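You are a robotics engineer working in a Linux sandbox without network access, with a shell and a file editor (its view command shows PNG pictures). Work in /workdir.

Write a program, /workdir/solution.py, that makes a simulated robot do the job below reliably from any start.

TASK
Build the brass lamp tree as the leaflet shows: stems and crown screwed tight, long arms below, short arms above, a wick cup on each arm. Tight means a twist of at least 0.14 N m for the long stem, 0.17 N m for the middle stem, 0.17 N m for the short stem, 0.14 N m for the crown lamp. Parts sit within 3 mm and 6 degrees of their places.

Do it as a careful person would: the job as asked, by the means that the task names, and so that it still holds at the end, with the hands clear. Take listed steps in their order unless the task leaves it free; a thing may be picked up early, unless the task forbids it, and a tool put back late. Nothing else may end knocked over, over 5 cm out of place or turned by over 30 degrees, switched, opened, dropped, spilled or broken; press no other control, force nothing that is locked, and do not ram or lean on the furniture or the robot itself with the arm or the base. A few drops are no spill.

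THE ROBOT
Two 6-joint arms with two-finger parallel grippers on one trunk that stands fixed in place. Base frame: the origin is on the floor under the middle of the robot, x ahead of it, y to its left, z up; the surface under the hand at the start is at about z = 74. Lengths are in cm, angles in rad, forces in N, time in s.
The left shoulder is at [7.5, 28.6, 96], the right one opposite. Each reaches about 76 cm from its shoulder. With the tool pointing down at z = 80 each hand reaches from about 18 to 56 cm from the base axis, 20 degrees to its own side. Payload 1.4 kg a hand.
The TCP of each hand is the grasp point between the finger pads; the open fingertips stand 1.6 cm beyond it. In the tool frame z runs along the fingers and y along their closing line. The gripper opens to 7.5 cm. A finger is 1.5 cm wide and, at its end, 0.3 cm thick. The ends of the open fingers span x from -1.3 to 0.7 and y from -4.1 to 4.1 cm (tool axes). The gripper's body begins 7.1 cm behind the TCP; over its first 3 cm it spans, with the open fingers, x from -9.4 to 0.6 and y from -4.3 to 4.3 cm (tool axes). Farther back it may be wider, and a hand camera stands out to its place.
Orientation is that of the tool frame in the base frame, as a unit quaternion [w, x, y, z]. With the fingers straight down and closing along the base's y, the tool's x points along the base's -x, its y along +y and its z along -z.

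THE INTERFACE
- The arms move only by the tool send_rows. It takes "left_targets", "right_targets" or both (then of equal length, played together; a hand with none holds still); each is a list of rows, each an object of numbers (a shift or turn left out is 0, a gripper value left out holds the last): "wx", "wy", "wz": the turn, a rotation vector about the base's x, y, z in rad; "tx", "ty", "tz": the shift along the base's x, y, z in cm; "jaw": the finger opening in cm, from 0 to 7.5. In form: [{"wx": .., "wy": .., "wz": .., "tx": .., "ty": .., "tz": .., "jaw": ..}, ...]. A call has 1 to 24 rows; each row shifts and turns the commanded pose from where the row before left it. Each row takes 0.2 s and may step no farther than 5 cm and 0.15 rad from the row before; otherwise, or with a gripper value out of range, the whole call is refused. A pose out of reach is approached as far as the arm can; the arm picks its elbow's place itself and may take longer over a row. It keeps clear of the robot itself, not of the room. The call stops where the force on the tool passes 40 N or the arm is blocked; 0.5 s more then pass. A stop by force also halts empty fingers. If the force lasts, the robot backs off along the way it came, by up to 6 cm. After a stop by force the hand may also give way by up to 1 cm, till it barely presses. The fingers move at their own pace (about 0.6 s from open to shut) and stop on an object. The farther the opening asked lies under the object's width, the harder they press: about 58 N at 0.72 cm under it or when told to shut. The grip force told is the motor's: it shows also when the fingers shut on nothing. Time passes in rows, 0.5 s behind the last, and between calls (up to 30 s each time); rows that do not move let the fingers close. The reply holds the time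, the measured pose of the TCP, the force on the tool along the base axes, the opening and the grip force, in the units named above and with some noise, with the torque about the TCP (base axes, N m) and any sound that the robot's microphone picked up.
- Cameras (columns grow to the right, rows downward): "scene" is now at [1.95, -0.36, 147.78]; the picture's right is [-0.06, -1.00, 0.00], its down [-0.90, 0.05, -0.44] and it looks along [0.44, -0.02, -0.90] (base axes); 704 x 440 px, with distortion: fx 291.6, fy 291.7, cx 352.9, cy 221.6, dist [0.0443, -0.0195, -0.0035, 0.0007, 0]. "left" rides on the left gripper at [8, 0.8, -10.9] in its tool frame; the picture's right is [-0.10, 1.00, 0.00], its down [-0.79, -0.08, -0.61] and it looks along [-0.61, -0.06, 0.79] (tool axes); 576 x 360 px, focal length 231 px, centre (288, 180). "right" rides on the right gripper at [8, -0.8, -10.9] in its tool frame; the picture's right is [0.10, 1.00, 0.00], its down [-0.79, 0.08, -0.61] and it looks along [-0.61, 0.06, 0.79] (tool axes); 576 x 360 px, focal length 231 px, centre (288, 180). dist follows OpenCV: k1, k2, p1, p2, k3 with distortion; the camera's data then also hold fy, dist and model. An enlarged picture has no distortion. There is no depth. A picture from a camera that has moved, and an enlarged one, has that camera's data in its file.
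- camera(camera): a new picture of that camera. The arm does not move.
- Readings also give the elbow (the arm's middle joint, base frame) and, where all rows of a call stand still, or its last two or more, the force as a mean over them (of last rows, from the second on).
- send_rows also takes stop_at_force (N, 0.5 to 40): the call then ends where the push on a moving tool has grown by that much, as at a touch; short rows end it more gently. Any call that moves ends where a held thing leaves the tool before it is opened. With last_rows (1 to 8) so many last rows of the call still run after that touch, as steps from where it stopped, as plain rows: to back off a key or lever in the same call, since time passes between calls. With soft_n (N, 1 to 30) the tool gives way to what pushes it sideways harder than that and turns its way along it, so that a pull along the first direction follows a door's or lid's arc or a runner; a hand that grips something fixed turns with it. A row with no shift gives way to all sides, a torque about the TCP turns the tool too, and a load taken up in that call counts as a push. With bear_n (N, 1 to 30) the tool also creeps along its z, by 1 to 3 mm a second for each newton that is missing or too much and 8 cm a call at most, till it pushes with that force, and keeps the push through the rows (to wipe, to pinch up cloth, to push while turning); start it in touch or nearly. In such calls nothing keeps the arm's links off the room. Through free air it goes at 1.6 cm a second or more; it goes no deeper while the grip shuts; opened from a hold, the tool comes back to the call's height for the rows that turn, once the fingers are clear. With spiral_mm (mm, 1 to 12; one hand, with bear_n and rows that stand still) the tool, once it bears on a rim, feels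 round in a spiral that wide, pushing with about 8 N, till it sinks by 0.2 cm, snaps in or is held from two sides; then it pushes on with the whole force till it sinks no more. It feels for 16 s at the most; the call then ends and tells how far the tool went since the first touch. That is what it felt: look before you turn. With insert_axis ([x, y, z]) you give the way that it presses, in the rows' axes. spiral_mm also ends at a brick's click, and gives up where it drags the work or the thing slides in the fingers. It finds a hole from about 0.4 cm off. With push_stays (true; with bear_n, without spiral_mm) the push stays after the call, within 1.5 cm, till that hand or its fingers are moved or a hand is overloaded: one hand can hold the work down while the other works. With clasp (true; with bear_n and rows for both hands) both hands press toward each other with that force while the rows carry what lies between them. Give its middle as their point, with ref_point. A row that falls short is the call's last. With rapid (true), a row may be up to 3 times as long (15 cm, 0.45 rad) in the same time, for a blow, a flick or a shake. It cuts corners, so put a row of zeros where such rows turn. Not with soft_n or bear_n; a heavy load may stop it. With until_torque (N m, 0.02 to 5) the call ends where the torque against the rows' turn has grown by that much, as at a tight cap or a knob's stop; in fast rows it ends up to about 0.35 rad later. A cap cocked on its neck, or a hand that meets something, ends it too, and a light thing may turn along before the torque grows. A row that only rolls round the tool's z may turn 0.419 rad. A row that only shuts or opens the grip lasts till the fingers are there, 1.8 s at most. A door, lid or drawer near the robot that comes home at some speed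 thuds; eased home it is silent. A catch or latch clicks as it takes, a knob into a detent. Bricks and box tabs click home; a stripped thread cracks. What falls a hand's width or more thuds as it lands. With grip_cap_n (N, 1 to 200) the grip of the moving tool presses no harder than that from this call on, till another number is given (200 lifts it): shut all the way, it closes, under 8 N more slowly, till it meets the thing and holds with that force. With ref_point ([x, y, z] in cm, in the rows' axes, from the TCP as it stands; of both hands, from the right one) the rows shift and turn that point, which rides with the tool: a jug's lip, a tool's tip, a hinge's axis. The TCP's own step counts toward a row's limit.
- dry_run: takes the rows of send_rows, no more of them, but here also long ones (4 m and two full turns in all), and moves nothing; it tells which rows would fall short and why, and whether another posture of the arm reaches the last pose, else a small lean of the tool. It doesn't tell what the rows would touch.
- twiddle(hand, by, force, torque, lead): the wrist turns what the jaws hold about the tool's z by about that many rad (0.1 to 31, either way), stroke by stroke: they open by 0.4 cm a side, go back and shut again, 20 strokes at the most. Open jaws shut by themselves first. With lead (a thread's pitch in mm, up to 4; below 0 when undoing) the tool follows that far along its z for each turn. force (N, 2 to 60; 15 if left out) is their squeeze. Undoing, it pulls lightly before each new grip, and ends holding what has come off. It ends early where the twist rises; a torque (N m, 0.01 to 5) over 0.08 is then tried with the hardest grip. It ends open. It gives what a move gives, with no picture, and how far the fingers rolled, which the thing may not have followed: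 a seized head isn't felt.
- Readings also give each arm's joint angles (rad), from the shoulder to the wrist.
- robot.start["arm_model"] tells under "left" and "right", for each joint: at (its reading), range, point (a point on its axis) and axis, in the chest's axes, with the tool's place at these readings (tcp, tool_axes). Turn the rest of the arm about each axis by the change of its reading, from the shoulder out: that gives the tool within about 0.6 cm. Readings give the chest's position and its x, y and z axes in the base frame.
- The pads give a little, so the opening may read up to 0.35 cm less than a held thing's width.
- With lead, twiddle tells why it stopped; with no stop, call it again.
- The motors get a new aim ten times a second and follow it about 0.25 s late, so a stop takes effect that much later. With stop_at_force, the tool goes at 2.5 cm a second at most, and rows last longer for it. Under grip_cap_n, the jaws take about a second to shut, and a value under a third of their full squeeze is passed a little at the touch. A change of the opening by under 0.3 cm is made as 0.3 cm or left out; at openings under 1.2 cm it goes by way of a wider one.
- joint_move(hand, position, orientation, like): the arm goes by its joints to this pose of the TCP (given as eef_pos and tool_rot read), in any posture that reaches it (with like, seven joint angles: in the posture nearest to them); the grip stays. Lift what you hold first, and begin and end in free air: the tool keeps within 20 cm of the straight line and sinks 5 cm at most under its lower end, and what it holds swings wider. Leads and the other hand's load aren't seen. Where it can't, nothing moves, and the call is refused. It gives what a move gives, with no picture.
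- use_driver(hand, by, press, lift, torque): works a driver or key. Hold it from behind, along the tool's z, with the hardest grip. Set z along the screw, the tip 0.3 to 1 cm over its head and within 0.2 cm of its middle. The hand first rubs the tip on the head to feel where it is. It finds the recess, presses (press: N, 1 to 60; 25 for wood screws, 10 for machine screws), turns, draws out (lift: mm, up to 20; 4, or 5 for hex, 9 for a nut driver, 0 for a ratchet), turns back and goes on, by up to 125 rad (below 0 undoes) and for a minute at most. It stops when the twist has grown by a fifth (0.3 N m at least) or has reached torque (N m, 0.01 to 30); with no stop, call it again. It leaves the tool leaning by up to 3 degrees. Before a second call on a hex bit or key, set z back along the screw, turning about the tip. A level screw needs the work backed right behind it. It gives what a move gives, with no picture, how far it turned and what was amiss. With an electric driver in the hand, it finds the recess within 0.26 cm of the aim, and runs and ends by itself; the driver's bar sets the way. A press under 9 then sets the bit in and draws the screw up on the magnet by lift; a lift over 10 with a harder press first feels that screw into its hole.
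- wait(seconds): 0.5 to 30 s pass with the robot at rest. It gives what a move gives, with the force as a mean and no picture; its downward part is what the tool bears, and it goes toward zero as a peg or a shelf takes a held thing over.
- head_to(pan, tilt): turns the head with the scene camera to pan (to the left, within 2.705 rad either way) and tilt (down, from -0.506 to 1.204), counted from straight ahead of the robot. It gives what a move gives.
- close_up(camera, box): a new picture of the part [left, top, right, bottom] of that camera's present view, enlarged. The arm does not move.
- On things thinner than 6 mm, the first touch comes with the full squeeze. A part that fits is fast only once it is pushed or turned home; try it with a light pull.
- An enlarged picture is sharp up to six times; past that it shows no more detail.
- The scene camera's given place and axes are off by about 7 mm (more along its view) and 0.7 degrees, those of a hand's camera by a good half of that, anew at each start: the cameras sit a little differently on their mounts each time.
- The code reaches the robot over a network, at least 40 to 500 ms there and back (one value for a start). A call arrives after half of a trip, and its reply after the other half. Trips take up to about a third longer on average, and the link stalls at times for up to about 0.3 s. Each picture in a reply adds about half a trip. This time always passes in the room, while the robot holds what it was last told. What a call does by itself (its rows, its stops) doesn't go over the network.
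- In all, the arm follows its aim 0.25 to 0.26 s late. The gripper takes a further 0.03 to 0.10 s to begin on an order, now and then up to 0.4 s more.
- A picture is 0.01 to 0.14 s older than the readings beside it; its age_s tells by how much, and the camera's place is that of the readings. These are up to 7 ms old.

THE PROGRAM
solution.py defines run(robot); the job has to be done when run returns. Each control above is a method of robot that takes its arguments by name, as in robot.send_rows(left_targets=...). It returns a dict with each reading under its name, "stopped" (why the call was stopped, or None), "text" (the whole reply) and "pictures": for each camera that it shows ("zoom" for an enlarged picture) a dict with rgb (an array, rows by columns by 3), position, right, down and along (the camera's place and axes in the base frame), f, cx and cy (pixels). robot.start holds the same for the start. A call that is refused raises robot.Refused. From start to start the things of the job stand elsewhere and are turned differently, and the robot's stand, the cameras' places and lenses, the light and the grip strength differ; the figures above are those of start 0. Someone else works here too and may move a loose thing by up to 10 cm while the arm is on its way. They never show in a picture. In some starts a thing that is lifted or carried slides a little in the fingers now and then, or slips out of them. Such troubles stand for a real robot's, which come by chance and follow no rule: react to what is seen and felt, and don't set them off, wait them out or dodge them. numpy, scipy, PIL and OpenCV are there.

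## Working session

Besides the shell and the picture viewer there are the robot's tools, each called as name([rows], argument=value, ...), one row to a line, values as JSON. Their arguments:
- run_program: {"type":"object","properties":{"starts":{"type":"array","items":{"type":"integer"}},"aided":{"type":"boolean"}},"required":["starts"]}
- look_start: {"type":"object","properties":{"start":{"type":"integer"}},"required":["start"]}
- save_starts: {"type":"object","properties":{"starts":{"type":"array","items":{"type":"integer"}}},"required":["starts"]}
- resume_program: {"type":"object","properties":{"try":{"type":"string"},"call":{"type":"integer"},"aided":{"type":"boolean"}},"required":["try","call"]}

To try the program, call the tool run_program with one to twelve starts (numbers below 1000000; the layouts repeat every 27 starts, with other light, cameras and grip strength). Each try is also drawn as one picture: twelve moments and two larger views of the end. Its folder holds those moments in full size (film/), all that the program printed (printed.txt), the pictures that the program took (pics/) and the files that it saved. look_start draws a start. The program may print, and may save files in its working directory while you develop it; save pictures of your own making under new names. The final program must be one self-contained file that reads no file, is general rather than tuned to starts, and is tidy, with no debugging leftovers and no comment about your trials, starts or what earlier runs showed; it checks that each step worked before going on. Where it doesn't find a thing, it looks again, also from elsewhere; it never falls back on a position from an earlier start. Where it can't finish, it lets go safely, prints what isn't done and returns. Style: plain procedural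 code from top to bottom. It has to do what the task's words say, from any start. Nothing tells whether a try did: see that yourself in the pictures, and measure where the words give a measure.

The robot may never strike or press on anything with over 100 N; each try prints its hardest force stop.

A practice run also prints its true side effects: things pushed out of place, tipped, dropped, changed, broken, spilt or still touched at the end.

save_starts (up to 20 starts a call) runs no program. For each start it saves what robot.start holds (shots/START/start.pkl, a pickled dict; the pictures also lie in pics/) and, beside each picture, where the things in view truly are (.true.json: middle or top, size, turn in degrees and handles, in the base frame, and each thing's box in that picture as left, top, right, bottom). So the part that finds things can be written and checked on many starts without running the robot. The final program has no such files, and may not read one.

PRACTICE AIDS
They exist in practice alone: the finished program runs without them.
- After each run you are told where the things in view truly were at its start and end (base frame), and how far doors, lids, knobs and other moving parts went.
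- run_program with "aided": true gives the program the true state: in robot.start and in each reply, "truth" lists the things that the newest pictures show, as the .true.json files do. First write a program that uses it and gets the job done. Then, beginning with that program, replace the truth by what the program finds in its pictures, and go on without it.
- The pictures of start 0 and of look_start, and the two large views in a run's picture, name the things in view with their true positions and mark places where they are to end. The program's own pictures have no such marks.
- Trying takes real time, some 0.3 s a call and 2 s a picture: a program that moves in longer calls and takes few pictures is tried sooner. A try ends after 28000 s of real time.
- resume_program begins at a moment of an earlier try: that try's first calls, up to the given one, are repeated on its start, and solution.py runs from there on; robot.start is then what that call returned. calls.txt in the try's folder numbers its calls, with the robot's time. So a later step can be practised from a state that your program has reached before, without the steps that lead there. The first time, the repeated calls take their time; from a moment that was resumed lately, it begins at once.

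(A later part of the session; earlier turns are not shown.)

```bash
cd /workdir && wc -l src/*.py && cat build.sh && cat exp/dbg.py && cat src/10_base.py
```

```text
   102 src/10_base.py
   157 src/20_solids.py
   116 src/30_shapes.py
   111 src/35_arms.py
   244 src/40_fit.py
   256 src/50_find.py
   192 src/60_motion.py
   241 src/65_look.py
   295 src/70_plan.py
    83 src/75_setup.py
   216 src/80_skills.py
   187 src/85_recover.py
   115 src/90_main.py
  2315 total
cd /workdir
if [ -n "$1" ]; then cat src/[0-9]*.py exp/dog.py exp/log.py exp/dbg.py "$@" > solution.py
else cat src/[0-9]*.py | grep -v '# DEV$' | python -c "import sys;print(sys.stdin.read().rstrip())" > solution.py; fi
python -m py_compile solution.py
cat src/[0-9]*.py exp/dog.py exp/log.py exp/dbg.py exp/e9.py > /tmp/dry_solution.py
import traceback,sys
SHOTS=[];STATE={'n':0,'clock':0}
class Spy:
    def __init__(s,r): s.r=r;s.start=r.start;s.Refused=r.Refused
    def __getattr__(s,n):
        def call(**k):
            out=getattr(s.r,n)(**k);STATE['n']+=1;STATE['clock']=out.get('clock',STATE['clock'])
            if out.get('stopped'): say('STOPPED',n,out['stopped'])
            t=out.get('text','')
            if 'left_eef_pos' in out: STATE['last']=out
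            elif k.get('camera') in SIDE and 'last' in STATE:
                h=k['camera'];P=lambda r:pose(Rotation.from_quat(np.roll(r[h+'_tool_rot'],-1)).as_matrix(),r[h+'_eef_pos']);p=list(out['pictures'].values())[0]
                m=apply(inverse(P(STATE['last'])),np.array(p['position'])+14*np.array(p['along']));STATE.setdefault(h,[]).append(m);d=m-np.median(STATE[h],0)
                if norm(d)>.06: say('  CREEP',h,(10*d).round(1))
            for l in t.split('\n'):
                if 'sound' in l or 'heard' in l or 'out of reach' in l: say('SOUND',l)
            return out
        return call
OUT=open("log.txt","w")
def say(*a): print('[%d %.0fs]'%(STATE['n'],STATE['clock']),*a,flush=True,file=OUT)
def overlay(view,frames,others=(),text=''):
    im=view['rgb'][...,::-1].copy()
    for f in frames:
        e=visible_edges(view,f,others)
        if len(e[0]):
            for p in edge_geometry(view,f,e)[1]: cv2.circle(im,tuple(np.round(p*16).astype(int)),14,(0,0,255),-1,cv2.LINE_AA,4)
    cv2.putText(im,text,(3,18),0,.6,(255,255,255),2);return im
def snap(view,frames=(),others=(),text=''):
    name='v%04d_%d.jpg'%(view.get('n',STATE['n']),len(SHOTS)%10);SHOTS.append(name);cv2.imwrite(name,overlay(view,frames,others,'%d %s'%(view.get('n',STATE['n']),text)))
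_make_view=make_view
def make_view(p,c): return dict(_make_view(p,c),n=STATE['n'])
_refit=refit
def refit(view,frames,free,*a,**k):
    T0=free['T'].copy();s=_refit(view,frames,free,*a,**k);d=difference(free['T'],T0)
    what=free.get('kind') or free.get('side') or 'cam '+free.get('name','')
    say('  refit',what,'%.2f'%s,(d[:3]*10).round(1),(d[3:]*1e3).round(0))
    if sys._getframe(1).f_code.co_name!='watch': snap(view,frames,a[2],'%s %.2f'%(what,s))
    return s
_home_in=home_in
def home_in(hand,goal,point=(0,0,0),*a,**k):
    n=STATE['n'];d0=difference(goal@shift(*point),hand['T']@shift(*point));r=_home_in(hand,goal,point,*a,**k);d=difference(goal@shift(*point),hand['T']@shift(*point))
    say('  home',STATE['n']-n,(d0[:3]*10).round(1),'->',(d[:3]*10).round(1),(d[3:]*1e3).round(0));return r
def brief(hand):
    r,h=hand['reply'],hand['side'];return 'tcp %s jaw %.2f F %s M %s'%(hand['T'][:3,3].round(2),hand['jaw'],r[h+'_contact_force'],r[h+'_wrist_torque'])
_run=run
def run(robot):
    watchdog(LIMIT)
    try: trial(Spy(robot))
    except Exception as e: traceback.print_exc(file=OUT);print(repr(e)[:100])
    import resource;say('cpu %.0f'%time.process_time(),'mem',resource.getrusage(resource.RUSAGE_SELF).ru_maxrss//1024)
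    pickle.dump(MOVES,open('moves.pkl','wb'))
MOVES=[];_follow=follow
def follow(hand,path,pace=1.0,free=True,**k):
    q0=hand['q'];r=_follow(hand,path,pace,free,**k)
    MOVES.append(dict(side=hand['side'],q0=q0,prev=([q0]+list(path))[-2],goal=path[-1],q=hand['q'],lag=joints_for(SHOULDERS[hand['side']],hand['aim'])+hand['offset']-hand['q'],pace=pace,free=free and not r,held=hand['held'] and hand['held']['kind'],n=STATE['n']));return r
def truths(robot,cam,names,box=None):
    r=robot.camera(camera=cam) if box is None else robot.close_up(camera=cam,box=box)
    return [(t['name'][:9],t.get('centre'),t.get('turn',t.get('yaw')),t.get('tilt')) for t in r.get('truth') or [] if any(n in t['name'] for n in names)]
def extra(r): return [l for l in r['text'].split('\n') if not l.startswith(('left_','right_','chest','head','clock'))]
def true_of(world,point,names):
    c=pixels_in(world['scene'],point);r=world['robot'].close_up(camera='scene',box=[c[0]-56,c[1]-35,c[0]+56,c[1]+35])
    return [(t['name'][:6],t['yaw']) for t in r.get('truth') or [] if any(n in t['name'] for n in names)]
def lagof(hand): return ((joints_for(SHOULDERS[hand['side']],hand['aim'])+hand['offset']-hand['q'])*1e3).round(0)

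def resumed(path):
    def go(robot):
        world=restore(robot,'/workdir/runs/'+path+'.pkl');world['resumed']='/w' in path;world['tree room']['shape']=TREE_ROOM
        global make_hand
        make_hand=lambda r,s:None
        _run(robot)
    return go
TRIED=[];_refit_thing=refit_thing
def refit_thing(views,hand,thing,play,others):
    TRIED.clear();T0=thing['T'].copy();s=_refit_thing(views,hand,thing,play,others);d=difference(thing['T'],T0)
    say('  thing',thing['kind'],len(views),'%.2f'%s,'first %.2f n %d'%(TRIED[0][0],len(TRIED)),(d[:3]*10).round(1),(d[3:]*1e3).round(0))
    if sys._getframe(1).f_code.co_name!='watch': snap(views[0],[thing],others,'%s %.2f'%(thing['kind'],s))
    return s
class Light(pickle.Pickler):
    def persistent_id(s,o):
        if isinstance(o,Spy): return 'robot'
        if isinstance(o,np.ndarray) and o.dtype==np.uint8 and o.ndim==3: return 'rgb %d %d'%o.shape[:2]
        if isinstance(o,dict) and 'solids' in o:
            for k,v in dict(SHAPES,room=TREE_ROOM).items():
                if o is v: return k
class Heavy(pickle.Unpickler):
    def persistent_load(s,k): return None if k=='robot' else np.zeros((*map(int,k.split()[1:]),3),np.uint8) if k.startswith('rgb') else dict(SHAPES,room=TREE_ROOM)[k]
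def save(world,name,*more):
    with open(name+'.pkl','wb') as f: Light(f).dump((world,STATE['n'],more))
    if not more: say('SAVED',name)
def restore(robot,path):
    world,STATE['n'],*more=Heavy(open(path,'rb')).load();world['robot']=robot;STATE['args']=more and more[0]
    for h in world['hands'].values(): h['robot']=robot
    for f in frames_in(world)+world['parts']:
        if 'kind' in f: f['shape']=SHAPES[f['kind']]
    for p in world['parts']: p.setdefault('lost',False)
    if 'lookout' in world: world.update(lookouts=[world['lookout']]*3,headings=np.zeros(3))
    STATE['world']=world;return world
def recorded(f):
    def g(world,*a):
        save(world,'k%d'%STATE['n'],f.__name__,*a);return f(world,*a)
    return g
watch,look_at=recorded(watch),recorded(look_at)
_restate=restate_aim
def restate_aim(hand):
    q=hand['q'];n=STATE['n'];_restate(hand)
    if n==STATE['n'] or abs(q-hand['q']).max()>.01: say('  restate',STATE['n']-n,(1e3*(hand['q']-q)).round(0))
import os
from contextlib import suppress

os.environ.setdefault("OPENBLAS_NUM_THREADS", "1")

import cv2
import numpy as np
from scipy.interpolate import CubicSpline
from scipy.sparse.csgraph import dijkstra
from scipy.spatial.distance import cdist
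from scipy.spatial.transform import Rotation

cv2.setNumThreads(1)

TABLE = 74.0
SIDE = {"left": 1, "right": -1}
OTHER = {"left": "right", "right": "left"}
UP = np.array([0.0, 0.0, 1.0])
RANDOM = np.random.default_rng(0)


# ---------------------------------------------------------------- poses (4 x 4, or stacks of them)

def rot(vector):
    return cv2.Rodrigues(np.array(vector, float))[0]


def rotvec(R):
    return Rotation.from_matrix(R).as_rotvec()


def pose(R=None, at=(0, 0, 0)):
    R, at = np.eye(3) if R is None else R, np.asarray(at, float)
    T = np.zeros(np.broadcast_shapes(R.shape[:-2], at.shape[:-1]) + (4, 4))
    T[..., :3, :3], T[..., :3, 3], T[..., 3, 3] = R, at, 1
    return T


def shift(x, y, z):
    return pose(at=np.stack(np.broadcast_arrays(x, y, z), -1))


def turn(axis, angle):
    """A turn about x, y or z (axis 0, 1 or 2)."""
    i, j = (axis + 1) % 3, (axis + 2) % 3
    T = np.zeros(np.shape(angle) + (4, 4))
    T[..., axis, axis] = T[..., 3, 3] = 1
    T[..., i, i] = T[..., j, j] = np.cos(angle)
    T[..., j, i] = np.sin(angle)
    T[..., i, j] = -T[..., j, i]
    return T


def inverse(T):
    R = np.swapaxes(T[..., :3, :3], -1, -2)
    return pose(R, -(R @ T[..., :3, 3:])[..., 0])


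def apply(T, points):
    if T.ndim == 2:
        return np.asarray(points) @ T[:3, :3].T + T[:3, 3]
    return np.asarray(points) @ np.swapaxes(T[..., :3, :3], -1, -2) + T[..., None, :3, 3]


def moved(T, by):
    T = T.copy()
    T[..., :3, 3] += by
    return T


def nudged(T, step):
    """T shifted by step[:3] and turned about its own origin by step[3:]."""
    return pose(rot(step[3:]) @ T[:3, :3], T[:3, 3] + step[:3])


def difference(T, origin):
    """The step that nudges origin to T."""
    return np.r_[T[:3, 3] - origin[:3, 3], rotvec(T[:3, :3] @ origin[:3, :3].T)]


def norm(v):
    return np.sqrt(np.einsum("...i,...i", v, v))


def unit(v):
    v = np.asarray(v, float)
    return v / (norm(v)[..., None] + 1e-12)


def angle_between(a, b):
    return np.arccos(np.clip(np.sum(unit(a) * unit(b), -1), -1, 1))


def swing(a, b):
    """The least rotation that takes direction a to direction b."""
    return rot(unit(np.cross(a, b)) * angle_between(a, b))


def wrap(angle, period=2 * np.pi):
    return (angle + period / 2) % period - period / 2
```

```bash
cd /workdir && cat src/80_skills.py src/85_recover.py src/90_main.py
```

```text
# ---------------------------------------------------------------- handling things

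FULL_GRIP, CROWN_GRIP = 200, 30
PITCH, THREAD, UNSCREWED = 0.125, 0.5, 0.8


def reparent(frame, parent):
    frame.update(T=placed(frame) if parent is None else inverse(placed(parent)) @ placed(frame), parent=parent)


def pick(world, plan):
    """Grips a loose thing as planned and lifts it."""
    hand, thing, grasp, name = plan["hand"], plan["thing"], plan["grasp"], "the " + plan["thing"]["kind"]
    say('PICK', name, hand['side'], middle(thing).round(1), 'up %.2f w %.2f lean %.0f cost %.2f' % (thing['T'][2, 2], plan['width'], np.degrees(np.arccos(-(thing['T'] @ grasp)[2, 2])), plan['cost']))  # DEV
    reset_base(hand)
    world["in work"] = thing
    travel_to(world, hand, backed_off(thing["T"] @ grasp, STAND_OFF), roomy_opening(world, hand, thing["T"] @ grasp, plan["width"]))
    check(look_at(world, hand, thing), name + " is not where it was")
    home_in(hand, backed_off(thing["T"] @ grasp, 2.4), within=(0.25, 0.25, 0.6), turned_within=0.03)
    check(look_at(world, hand, thing), name + " is not before the fingers")
    home_in(hand, backed_off(thing["T"] @ grasp, 1.2), (0, 0, 1), (0.3, 0.3, 0.5), 0.03)
    glide(hand, backed_off(thing["T"] @ grasp, 0.1))
    home_in(hand, thing["T"] @ grasp, (0, 0, 1), (0.15, 0.15, 0.13), 0.02, 4)
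    set_jaws(hand, 0, grip_cap_n=FULL_GRIP)
    say('  jaw', hand['jaw'])  # DEV
    check(max(0.25, plan["width"] - 1) < hand["jaw"] < plan["width"] + 0.3, "the fingers missed " + name)
    world["loose"] = without(world["loose"], thing)
    miss = difference(inverse(thing["T"] @ grasp) @ hand["T"], np.eye(4))
    thing.update(T=inverse(grasp @ shift(miss[0], 0, miss[2]) @ turn(1, miss[4])), parent=hand)
    hand["held"] = thing
    above = moved(hand["T"], 3.5 * UP)
    glide(hand, above)
    home_in(hand, above, within=(2, 2, 1), turned_within=0.1)
    check(look_at(world, hand, thing), name + " slipped")


def let_go(world, hand):
    """Opens the fingers and lifts them off the thing that they held."""
    reparent(hand["held"], None)
    hand["held"] = None
    set_jaws(hand, roomy_opening(world, hand, hand["T"], hand["jaw"]))
    glide(hand, backed_off(hand["T"], STAND_OFF))


def set_down(world, hand, goal):
    """Stands the held thing on the table in that pose; by feel, if the camera can't make it out."""
    thing = hand["held"]
    say('SET DOWN', goal[:3, 3].round(1), 'up %.2f' % goal[2, 2])  # DEV
    travel_to(world, hand, moved(goal, STAND_OFF * UP) @ inverse(thing["T"]))
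    seen, T = look_at(world, hand, thing), goal @ inverse(thing["T"])
    if seen:
        glide(hand, moved(T, 0.7 * UP))
        home_in(hand, moved(T, 0.5 * UP), within=(0.5, 0.5, 0.3))
    touch = {} if seen else {"stop_at_force": 12, "may_stop": True}
    glide(hand, moved(hand["T"], (T[2, 3] - hand["T"][2, 3] - 0.8) * UP), 0.1, free=False, carrying=False, **touch)
    world["loose"].append(thing)
    let_go(world, hand)
    thing["T"] = moved(thing["T"], (TABLE - points_of(thing)[:, 2].min()) * UP)
    check(look_at(world, hand, thing), "the " + thing["kind"] + " did not stay as it was set down")


def move_aside(world, thing):
    grasps, widths, costs = grasps_for(make_thing(thing["kind"], np.eye(4)))
    plan = plan_move(world, thing, grasps, widths, costs + 1 + grasps[:, 2, 2], [world["tree room"]])
    check(plan["cost"] < np.inf, "no grasp reaches the " + thing["kind"])
    pick(world, plan)
    set_down(world, plan["hand"], plan["goal"])


def fetch(world, things, parts):
    """Gets one of the things into the builder's hand by a grasp that suits one of the parts, and returns that part.

    If need be, it is set down on the way, by either hand.
    """
    builder, kind = world["builder"], parts[0]["kind"]
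    turns = turn(2, np.linspace(0, 2 * np.pi, 1 if kind in ARM_REACH else SLOTS.get(kind, 24), endpoint=False))
    goals = np.vstack([placed(part["parent"]) @ part["seat"] @ turns for part in parts])
    grasps, widths, risks = grasps_for(make_thing(kind, np.eye(4)), 6000)
    costs = work_costs(builder, RANDOM.choice(goals, len(grasps)) @ grasps, widths, world["tree"] + [BODY], (1 + CARE) * risks, 3000)
    check(np.isfinite(costs).any(), "no grasp suits the place of the " + kind)
    costs = np.minimum(costs, np.where(grasps[:, 2, 2] < -0.35, costs.min() + risks + 1.5, np.inf))
    ready = [a[np.isfinite(costs)] for a in (grasps, widths, costs)]
    for _ in range(6):
        plan = direct = cheapest(plan_carry(world, builder, thing, goals, care=CARE) for thing in things)
        if direct["cost"] > costs.min() + 1.2:
            plan = cheapest([direct] + [plan_move(world, thing, *ready) for thing in things])
        if plan["cost"] == np.inf:
            around = sorted(without(world["loose"], things[0]), key=lambda other: norm(middle(other) - middle(things[0])))
            check(around and norm(middle(around[0]) - middle(things[0])) < 14, "no grasp reaches the " + kind)
            move_aside(world, around[0])
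            continue
        pick(world, plan)
        if plan is direct:
            part = parts[plan["choice"] // len(turns)]
            part["seat"] = part["seat"] @ turns[plan["choice"] % len(turns)]
            return part
        set_down(world, plan["hand"], plan["goal"])
        things = [plan["thing"]]
    check(False, "the " + kind + " does not come to hand")


def post_lookout(world, part):
    """Brings the helper's camera to where it sees a part's seat beside the trunk, and an arm by its face."""
    out = (placed(part["parent"]) @ part["seat"] - world["tree"][0]["T"])[:2, 3]
    sideways = abs(np.sin(world["headings"] - np.arctan2(out[1], out[0]))) * (norm(out) > 1)
    travel(world, world["helper"], world["lookouts"][np.argmax(sideways + [0.22, 0, 0])], WIDE_OPEN)


def insert(world, hand, part):
    """Lowers the held thing onto the seat of a part, or onto the start of its thread."""
    thing, kind = hand["held"], part["kind"]
    rise = TAB if kind in ARM_REACH else STUD + HUB_HEIGHT * (kind in SLOTS)
    tip = shift(0, 0, -TAB * (kind in ARM_REACH))
    depth, leeway = 0.4 if kind in TWISTS else rise, 0.045 if kind in ARM_REACH else 0.09

    def mouth():
        return placed(part["parent"]) @ part["seat"] @ shift(0, 0, rise) @ tip

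    def tool_at(x, y, z):
        return mouth() @ shift(x, y, z) @ inverse(thing["T"] @ tip)

    def tip_place():
        return (inverse(mouth()) @ placed(thing) @ tip)[:3, 3]

    def by_shoulder(q, up):
        return q + [0, up / jacobian_at(hand["base"], q, (thing["T"] @ tip)[:3, 3])[2, 1], 0, 0, 0, 0]

    def tell(text): say(' ', text, (10 * tip_place()).round(1), (1e3 * difference(placed(thing) @ tip, mouth())[3:]).round(0), brief(hand))  # DEV
    say('INSERT', kind, 'lean %.0f' % np.degrees(np.arccos(-tool_at(0, 0, 0)[2, 2])))  # DEV
    travel_to(world, hand, tool_at(0, 0, 1.8))
    check(watch(world, hand, thing, GRIP_PLAY, part), "the " + kind + " slipped")
    home_in(hand, tool_at(0, 0, 0.9), (thing["T"] @ tip)[:3, 3], (0.3, 0.3, 0.4), 0.02)
    for aside in 0.08 * np.array([(0, 0), (0, 0), (0, 1), (0, -1), (1, 0), (-1, 0)]):
        for k in range(3):
            over = forward(hand["base"], by_shoulder(joints_for(hand["base"], tool_at(*aside, 0)), np.clip(tip_place()[2], 0.35, 0.55)))
            if k and norm(((over - hand["T"]) @ thing["T"] @ tip)[:2, 3]) < 1.25 * leeway:
                break
            home_in(hand, over, (thing["T"] @ tip)[:3, 3], (leeway, leeway, 0.17))
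            if k < 2:
                check(watch(world, hand, thing, GRIP_PLAY, part), "the " + kind + " slipped")
        tell('over')  # DEV
        follow(hand, [by_shoulder(hand["q"], -0.7 - tip_place()[2])], 0.06, free=False)
        tell('down')  # DEV
        if tip_place()[2] > -0.42:
            check(watch(world, hand, thing, GRIP_PLAY, part), "the " + kind + " slipped")
            tell('seen')  # DEV
        if tip_place()[2] < -0.2:
            break
        follow(hand, [by_shoulder(hand["q"], 0.6)], 0.2, free=False)
    check(tip_place()[2] < -0.2, "the " + kind + " does not go in")
    for push in (0.4, 1.2, 2.4):
        glide(hand, tool_at(0, 0, -depth - push), 0.15, free=False, carrying=False)
        tell('pushed')  # DEV
        if tip_place()[2] < 0.1 - depth:
            break
    check(watch(world, hand, thing, GRIP_PLAY, part), "the " + kind + " slipped")
    tell('seen')  # DEV
    check(norm(tip_place()[:2]) < 0.35 and tip_place()[2] < -0.5 * depth, "the " + kind + " is not in its place")


def is_seated(world, part, highest=0.2):
    """Whether the cameras show a part upright on its seat, or at most so high above it; None if they don't show it."""
    if not watch(world, world["builder"], part, ((0.1, 0.1, 0.3), 0.05), part):
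        return None
    off = inverse(part["seat"]) @ part["T"]
    say('SEAT', part['kind'], (10 * off[:3, 3]).round(1), (1e3 * rotvec(off[:3, :3])).round(0))  # DEV
    return bool(norm(off[:2, 3]) < 0.25 and -0.3 < off[2, 3] < highest and angle_between(off[:3, 2], UP) < 0.09)


def mount(world, part):
    """Puts the thing in the builder's hand in as a part of the tree, and sees that it sits there."""
    hand, kind = world["builder"], part["kind"]
    post_lookout(world, part)
    insert(world, hand, part)
    part["T"] = inverse(placed(part["parent"])) @ placed(hand["held"])
    world["tree"].append(part)
    let_go(world, hand)
    check(is_seated(world, part, UNSCREWED if kind in TWISTS else 0.2), "the " + kind + " does not sit in its place")


def screw_down(world, part):
    """Turns a part home in long strokes, and at last bit by bit, until the twist has grown well beyond the one asked for."""
    hand, kind = world["builder"], part["kind"]
    width, grip = (5.6, CROWN_GRIP) if kind == "crown" else (2.16, FULL_GRIP)
    wide = min(width + 2.5, WIDE_OPEN)
    post_lookout(world, part)
    travel_to(world, hand, moved(plan_stroke(hand, part)[0], 2.8 * UP), wide)
    check(is_seated(world, part, UNSCREWED), "the " + kind + " is not on its thread")
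    stroke, height = plan_stroke(hand, part), (inverse(part["seat"]) @ part["T"])[2, 3]
    home_in(hand, moved(stroke[0], 2 * UP), within=(0.4, 0.4, 1), turned_within=0.03)
    glide(hand, stroke[0])
    twists, sunk, at = [0], 0, 0
    for _ in range(80):
        easy_steps = int((min(height, THREAD) - 0.05 - sunk) / PITCH * 2 * np.pi / STROKE_STEP)
        end = min(at + max(easy_steps, 2 if twists[-1] > 0.08 else 6), len(stroke) - 1)
        depths = np.minimum(sunk + (np.arange(len(stroke)) - at) * STROKE_STEP / (2 * np.pi) * PITCH, height)
        q = joints_for(hand["base"], moved(stroke, -(depths + 0.1)[:, None] * UP))
        follow(hand, list(q[end:at:-4][::-1]), 1.5, free=False, before=[0] * (at == 0), may_stop=True, grip_cap_n=grip)
        check(abs(hand["jaw"] - width) < 0.5, "the fingers missed the " + kind)
        twist = hand["reply"][hand["side"] + "_wrist_torque"][2]
        world["free twists"] += [twist] * (easy_steps > 11)
        twists.append(twist - np.median(world["free twists"]))
        say('  stroke', at, end, '%.2f' % sunk, hand['jaw'], twist, lagof(hand)[5], true_of(world, middle(part), ('foot', 'hub', kind)) if twists[-1] > .08 else '')  # DEV
        tight = min(twists[-2:]) > 1.3 * TWISTS[kind]
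        if tight:
            break
        sunk, at = depths[end], end
        if end > len(stroke) - 3:
            follow(hand, list(q[:end:6][::-1]), 2.3, free=False, before=[wide])
            at = 0
    set_jaws(hand, wide)
    glide(hand, moved(hand["T"], 3 * UP))
    part["T"] = part["seat"]
    check(tight, "the " + kind + " does not get tight")


# ---------------------------------------------------------------- looking again

TREE_ROOM = turned((11.2, 0), (11.2, 16), (8.5, 16.5), (8.5, 23.2), (3, 23.5), (3, 28.5))


def put_away(world, hand):
    """Sets the held thing down on a free spot: as it rests best, or else as it is held."""
    thing = hand["held"]
    rests = np.vstack([spare_places(world, thing, rest) for rest in rests_of(thing["kind"]) * 5])
    rests = rests @ turn(2, RANDOM.uniform(0, 2 * np.pi, len(rests)) * (thing["kind"] not in ARM_REACH))
    goals = np.vstack([rests, spare_places(world, thing, placed(thing))])
    costs = 0.02 * norm((goals - placed(thing))[:, :3, 3]) - 0.5 * goals[:, 2, 2] + 3 * (np.arange(len(goals)) >= len(rests))
    costs = work_costs(hand, goals @ inverse(thing["T"]), np.full(len(goals), hand["jaw"]), obstacles(world), costs)
    check(costs.min() < np.inf, "no place to set down the " + thing["kind"])
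    set_down(world, hand, goals[np.argmin(costs)])


def clear_hands(world):
    """Lifts the hands off whatever they touch, empties them and parks them."""
    hands = sorted(world["hands"].values(), key=lambda hand: hand["held"] is None)
    for hand in hands:
        take_readings(hand, world["robot"].wait(seconds=0.5))
        hand["held"] = hand["held"] if hand["jaw"] > 0.2 else None
        if not hand["held"] and hand["jaw"] < WIDE_OPEN - 0.3:
            set_jaws(hand, opening_for(hand["jaw"]))
        q = joints_for(hand["base"], shift(0, 0, np.arange(5)) @ hand["T"])
        gap = gaps(body_balls(hand, q, hand["jaw"]), obstacles(world), 2)
        rising = np.cumprod((gap > min(gap[0], 0.3) - 0.1) & (joint_room(hand, q) > 0)) > 0
        if rising[1] and (hand["held"] or gap[0] < 2):
            follow(hand, list(q[rising][1:]), 0.3, free=False, may_stop=True)
    for hand in hands:
        if hand["held"]:
            put_away(world, hand)
        travel(world, hand, PARKED[hand["side"]], WIDE_OPEN)
        reset_base(hand)


def is_gone(views, frame, others):
    """Whether the views show a frame's place, but not its shape there."""
    given = frame["T"]
    shares, counts, _ = fit([(view, frame) for view in views], [belief(frame, 0.1, 0.02)], others, (0.2, 0.1, 0.05))
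    frame["T"] = given
    if match(shares, counts) < 0.65: say('  gone?', frame['kind'], middle(frame).round(0), shares.round(2), counts)  # DEV
    return counts.sum() > 30 and match(shares, counts) < (0.5 if frame["kind"] in KIT else 0.25)


def trunk_of(world):
    return [part for part in world["tree"] if part["kind"] not in ("cup", *ARM_REACH)]


def find_foot(world, view):
    """Measures anew where the tree stands, for it may slide on the table."""
    foot, trunk, others = world["tree"][0], trunk_of(world), frames_in(world)
    given, tries = foot["T"], []
    for slide in [np.zeros(3)] + likely_shifts(view, trunk, others, 11):
        foot["T"] = moved(given, slide)
        settle(view, foot, [])
        tries.append((refit(view, trunk, foot, (0.3, 0.3, 0.001), 1e-4, others, 1.5) - 0.01 * norm(slide), foot["T"]))
    foot["T"] = max(tries, key=lambda t: t[0])[1]
    say('FOOT', np.round([t[0] for t in tries], 2), (10 * difference(foot['T'], given)[:3]).round(1))  # DEV


def turn_to_arms(view, hub, arms, others):
    """Turns a hub about its axis until the arms in it lie on the view's edges."""
    given, tries = hub["T"], []
    period = 2 * np.pi / (len(arms) if len(arms) == SLOTS[hub["kind"]] else 1)
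    for angle in wrap(np.arange(0, period, 0.08), period):
        hub["T"] = given @ turn(2, angle)
        shares, counts, _ = fit([(view, arm) for arm in arms], [belief(hub, *SEAT_PLAY[hub["kind"]])], others, (0.25, 0.1))
        tries.append((match(shares, counts), hub["T"]))
        if tries[0][0] > 0.72:
            break
    say('  arms', np.round([t[0] for t in tries], 2))  # DEV
    hub["T"] = max(tries, key=lambda t: t[0])[1]


def find_tree(world):
    """Measures anew how the tree stands and how its hubs are turned, and notes arms and cups that seem to be gone."""
    hand, foot = world["builder"], world["tree"][0]
    reset_base(hand)
    travel(world, hand, viewpoint(world, hand, apply(foot["T"], (0, 0, 16)), 26, 0.9), WIDE_OPEN)
    points, others = apply(foot["T"], skin(TREE_ROOM)[::20]), frames_in(world)
    views = [still_view(world, camera, points) for camera in (world["scene"], hand["camera"])]
    find_foot(world, views[0])
    for view in views:
        refit(view, trunk_of(world), view["camera"], 0.3, 0.002, others, 1.5)
    for hub in (part for part in world["tree"] if part["kind"] in SLOTS):
        arms = [part for part in world["tree"] if part["parent"] is hub and part["done"]]
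        if arms:
            turn_to_arms(views[0], hub, arms, others)
        else:
            turn_to_slots(views, hub, others)
        fit([(view, part) for view in views for part in [hub] + arms], [belief(hub, *SEAT_PLAY[hub["kind"]])], others, (0.1, 0.05))
        say('HUB', hub['kind'], 'yaw %.1f' % np.degrees(np.arctan2(*placed(hub)[1::-1, 0])), true_of(world, middle(hub), (hub['kind'],)))  # DEV
    for part in world["tree"]:
        if part["kind"] in ("cup", *ARM_REACH) and not any(other["parent"] is part for other in world["tree"]):
            part["done"] &= not is_gone(views, part, others)
    for view in views: snap(view, world['tree'], others, 'tree')  # DEV


def examine(world, part):
    """Looks at a doubtful part of the tree, from several sides if need be. One that is out of place counts as loose."""
    hand, seated = world["builder"], None
    post_lookout(world, part)
    for distance, steepness in ((20, 0.5), (23, 0.9), (26, 0.6)):
        q = viewpoint(world, hand, middle(part), distance, steepness, needed=False)
        if seated is None and q is not None:
            travel(world, hand, q, WIDE_OPEN)
            seated = is_seated(world, part, UNSCREWED if part["kind"] in TWISTS else 0.2)
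    part["lost"] = seated is None
    if not seated:
        world["tree"] = without(world["tree"], part)
        world["loose"] += [] if part["lost"] else [make_thing(part["kind"], placed(part))]


def find_missing(world, view, small, region):
    """Things of the missing kinds in a region of a view, also on the boards or the foot, and the places of other brass."""
    known = frames_in(world)[len(world["boards"]):]
    return find_parts(view, small, region, missing_kinds(world), world["boards"] + world["tree"][:1], known)


def look_closer(world, scene_view, place, guesses):
    """Looks for missing things round a place with a hand's camera, and takes in those that suit both views."""
    hand = min(world["hands"].values(), key=lambda hand: norm(hand["base"][:3, 3] - place))
    q = viewpoint(world, hand, place, 22, 1.3, needed=False)
    if q is None:
        return
    travel(world, hand, q, WIDE_OPEN)
    view = still_view(world, hand["camera"], place[None], 8)
    small = shrunk(view, view["f"] / (8 * project(view, place)[1]))
    region = cv2.circle(np.zeros(small["rgb"].shape[:2], np.uint8), project(small, place)[0].astype(int).tolist(), 80, 1, -1)
    others = world["boards"] + world["loose"] + world["tree"]
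    landmarks = [frame for frame in others if norm(middle(frame) - place) < frame["shape"]["radius"] + 10]
    camera_play = 0.02 if refit(view, landmarks, view["camera"], 0.3, 0.002, frames_in(world)) > 0.55 else 0.3
    found = find_missing(world, view, small, region)[0] + [dict(thing) for thing in guesses if norm(middle(thing) - place) < 5]
    for thing in found:
        closer = dict(view, camera=dict(view["camera"]))
        beliefs = [belief(thing, (0.3, 0.3, 0.06), 0.05), belief(closer["camera"], camera_play, 0.001)]
        shares, counts, _ = fit([(closer, thing), (scene_view, thing)], beliefs, others, (0.3, 0.15, 0.08, 0.04))
        say('  closer', thing['kind'], middle(thing).round(1), '%.2f' % thing['quality'], shares.round(2), counts, 'low %.2f' % points_of(thing)[:, 2].min())  # DEV
        thing["quality"] = match(shares, counts)
    snap(view, found, others, 'closer')  # DEV
    take_in(world, [thing for thing in found if thing["quality"] > 0.55])


def survey(world):
    """Looks over the table again, forgets the things that have moved, and searches for all that are missing."""
    for hand in world["hands"].values():
        travel(world, hand, PARKED[hand["side"]], WIDE_OPEN)
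    view, others, troubled = overview(world), frames_in(world), world["in work"]
    small = shrunk(view, view["f"] / 640)
    _, wood, cloth, paper = materials(small["rgb"])
    region = find_table(small, cloth, paper)[2]
    if any(is_gone([view], board, others) for board in world["boards"]):
        world["boards"] = max(find_boards(view, small, wood & region), world["boards"], key=len)
    world["loose"] = [thing for thing in world["loose"] if not is_gone([view], thing, others)]
    kept = len(world["loose"])
    found, puzzles = find_missing(world, view, small, region)
    say('SURVEY', missing_kinds(world), [(t['kind'], middle(t).round(0), round(t['quality'], 2)) for t in found], np.round(puzzles))  # DEV
    snap(view, world['loose'] + found, others, 'survey')  # DEV
    blind_spots = [apply(board["T"], (0, y, 1)) for board in world["boards"] for y in (-7, 7)]
    blind_spots += [foot["T"][:3, 3] + (x, y, 1) for foot in world["tree"][:1] for x, y in ((11, 0), (4, 11), (4, -11))]
    for place in [middle(thing) for thing in found] + puzzles[:4] + blind_spots:
        if missing_kinds(world):
            look_closer(world, view, place, found)
    take_in(world, found)
    for thing in world["loose"][kept:]:
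        thing["troubles"] = troubled["troubles"] + 1 if troubled and thing["kind"] == troubled["kind"] else 0


def look_again(world):
    """Finds out how things stand after a step has failed."""
    if world.pop('resumed', 0): return  # DEV
    clear_hands(world)
    if world["tree"]:
        find_foot(world, overview(world))
        find_tree(world)
    world["loose"] = without(world["loose"], world["in work"])
    for part in due_parts(world):
        if part["lost"] and part["parent"]["done"] and part["kind"] in missing_kinds(world):
            part["T"] = part["seat"]
            world["tree"].append(part)
    for part in [part for part in world["tree"] if not part["done"]]:
        examine(world, part)
    survey(world)


# ---------------------------------------------------------------- building the tree

ELBOW_ROOM, MOST_TROUBLES = 13, 30


def choose_site(world):
    """Settles which hand builds the tree and where: near its shoulder, with few parts in the way or out of its reach."""
    spots = free_spots(world, world["boards"] + world["fixtures"], 6.8)[:, :2]
    parts = np.array([middle(thing)[:2] for thing in world["loose"] if thing["kind"] != "foot"])
    crowding = np.clip((ELBOW_ROOM + 1 - cdist(spots, parts)), 0, 1).sum(1) + 0.03 * abs(spots[:, 1]) + np.maximum(31 - spots[:, 0], 0)
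    costs = np.array([crowding + ((norm(spots - base[:2, 3]) - 31) / 4.5) ** 4 + np.sum(norm(parts - base[:2, 3]) > 60)
                      for base in SHOULDERS.values()])
    side, best = np.unravel_index(np.argmin(costs), costs.shape)
    world.update(builder=list(world["hands"].values())[side], site=spots[best])
    helper = world["helper"] = world["hands"][OTHER[world["builder"]["side"]]]
    world["tree room"] = {"T": shift(*world["site"], TABLE), "shape": TREE_ROOM}
    x, y = world["site"] - (38, 20 * SIDE[helper["side"]])
    world["headings"] = np.arctan2(y, x) + np.array([0, -0.4, 0.4])
    world["lookouts"] = [viewpoint(world, helper, (*world["site"], TABLE + 14), max(np.hypot(x, y), 40), 0.3, heading)
                         for heading in world["headings"]]
    say('SITE', world['builder']['side'], world['site'].round(1), 'D %.1f crowd %.1f cost %.1f' % (norm(world['site'] - world['builder']['base'][:2, 3]), crowding[best], costs.min()), *(forward(helper['base'], world['lookouts']) @ helper['camera']['T'])[:, :3, 3].round(0))  # DEV


def stand_foot(world, foot, part):
    """Moves the things that the tree would stand in the way of, and stands the foot on the site."""
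    for thing in sorted(without(world["loose"], foot), key=lambda thing: norm(middle(thing)[:2] - world["site"])):
        hands = world["builder"], world["helper"]
        if (norm(middle(thing)[:2] - world["site"]) < ELBOW_ROOM
                or not any(len(ways_to_take(world, hand, thing, 0, [world["tree room"]])[0]) > 5 for hand in hands)):
            if any(len(ways_to_take(world, hand, thing, 0)[0]) for hand in hands):
                move_aside(world, thing)
    goals = shift(*world["site"], TABLE) @ turn(2, np.arange(24) * np.pi / 12)
    plan = cheapest(plan_carry(world, hand, foot, goals) for hand in world["hands"].values())
    if plan["cost"] == np.inf:
        move_aside(world, foot)
        plan = plan_carry(world, world["builder"], foot, goals)
    check(plan["cost"] < np.inf, "no grasp takes the foot to its site")
    pick(world, plan)
    set_down(world, plan["hand"], plan["goal"])
    part["T"] = shift(*foot["T"][:2, 3], TABLE)
    world.update(loose=without(world["loose"], foot), tree=[part])


def turn_seat(world, hub):
    """Turns the lower hub's slots half away from the builder, and one of the upper hub's midway between two of them."""
    x, y, _ = apply(inverse(placed(hub["parent"])), world["builder"]["base"][:3, 3])
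    if hub["kind"] == "three-slot hub":
        x, y, _ = (inverse(placed(hub["parent"])) @ placed(world["tree"][2]))[:3, 0]
    hub["T"] = hub["seat"] = shift(*hub["seat"][:3, 3]) @ turn(2, np.arctan2(y, x) + np.pi / 4)


def due_parts(world):
    """The parts that are not done, in the leaflet's order."""
    return [part for part in world["parts"] if not part["done"]]


def add_part(world):
    """Does the next step of the leaflet. An arm may go into any free slot of its hub; those that lie flat have first choice."""
    begun = [part for part in world["tree"] if not part["done"]]
    part = (begun + due_parts(world))[0]
    kind = part["kind"]
    if not begun:
        things = sorted((thing for thing in world["loose"] if thing["kind"] == kind),
                        key=lambda thing: norm(middle(thing)[:2] - world["site"]) + 100 * thing["troubles"])
        check(things, "no " + kind + " is to be seen")
        if kind == "foot":
            stand_foot(world, things[0], part)
        elif kind in ARM_REACH:
            on_tree = [thing for thing in things if middle(thing)[2] > TABLE + 9]
            flat = [thing for thing in things if thing["T"][2, 2] < 0.7 and thing["troubles"] < 2]
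            part = fetch(world, on_tree or flat or things, [other for other in due_parts(world) if other["kind"] == kind])
            mount(world, part)
        else:
            if kind in SLOTS:
                turn_seat(world, part)
            mount(world, fetch(world, things[:1], [part]))
    if kind in TWISTS:
        screw_down(world, part)
        find_tree(world)
        check(is_seated(world, part), "the " + kind + " is not screwed home")
    part["done"], world["in work"] = True, None


def build_tree(world):
    """Builds as much of the tree as is left, and looks it over."""
    if "site" in world:
        look_again(world)
    else:
        get_ready(world)
        if missing_kinds(world):
            survey(world)
        choose_site(world)
    for _ in due_parts(world):
        save(world, 'w%d' % STATE['n'])  # DEV
        add_part(world)
    find_tree(world)
    check(not due_parts(world), "a part seems to have left its place")


def run(robot):
    world = {"robot": robot, "hands": {side: make_hand(robot, side) for side in SIDE}, "parts": lamp_tree(),
             "boards": [], "loose": [], "tree": [], "fixtures": [], "in work": None, "free twists": [0.08]}
    world = STATE.get('world', world)  # DEV
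    for job, tries in ((build_tree, MOST_TROUBLES), (clear_hands, 4)):
        for _ in range(tries):
            try:
                job(world)
                break
            except (RuntimeError, robot.Refused) as trouble:
                print("Trouble:", trouble)
                say('TROUBLE', trouble); save(world, 't%d' % STATE['n'])  # DEV
    left = [part["kind"] for part in due_parts(world)]
    print("Not done: " + ", ".join(left) if left else "The lamp tree is built.")
```

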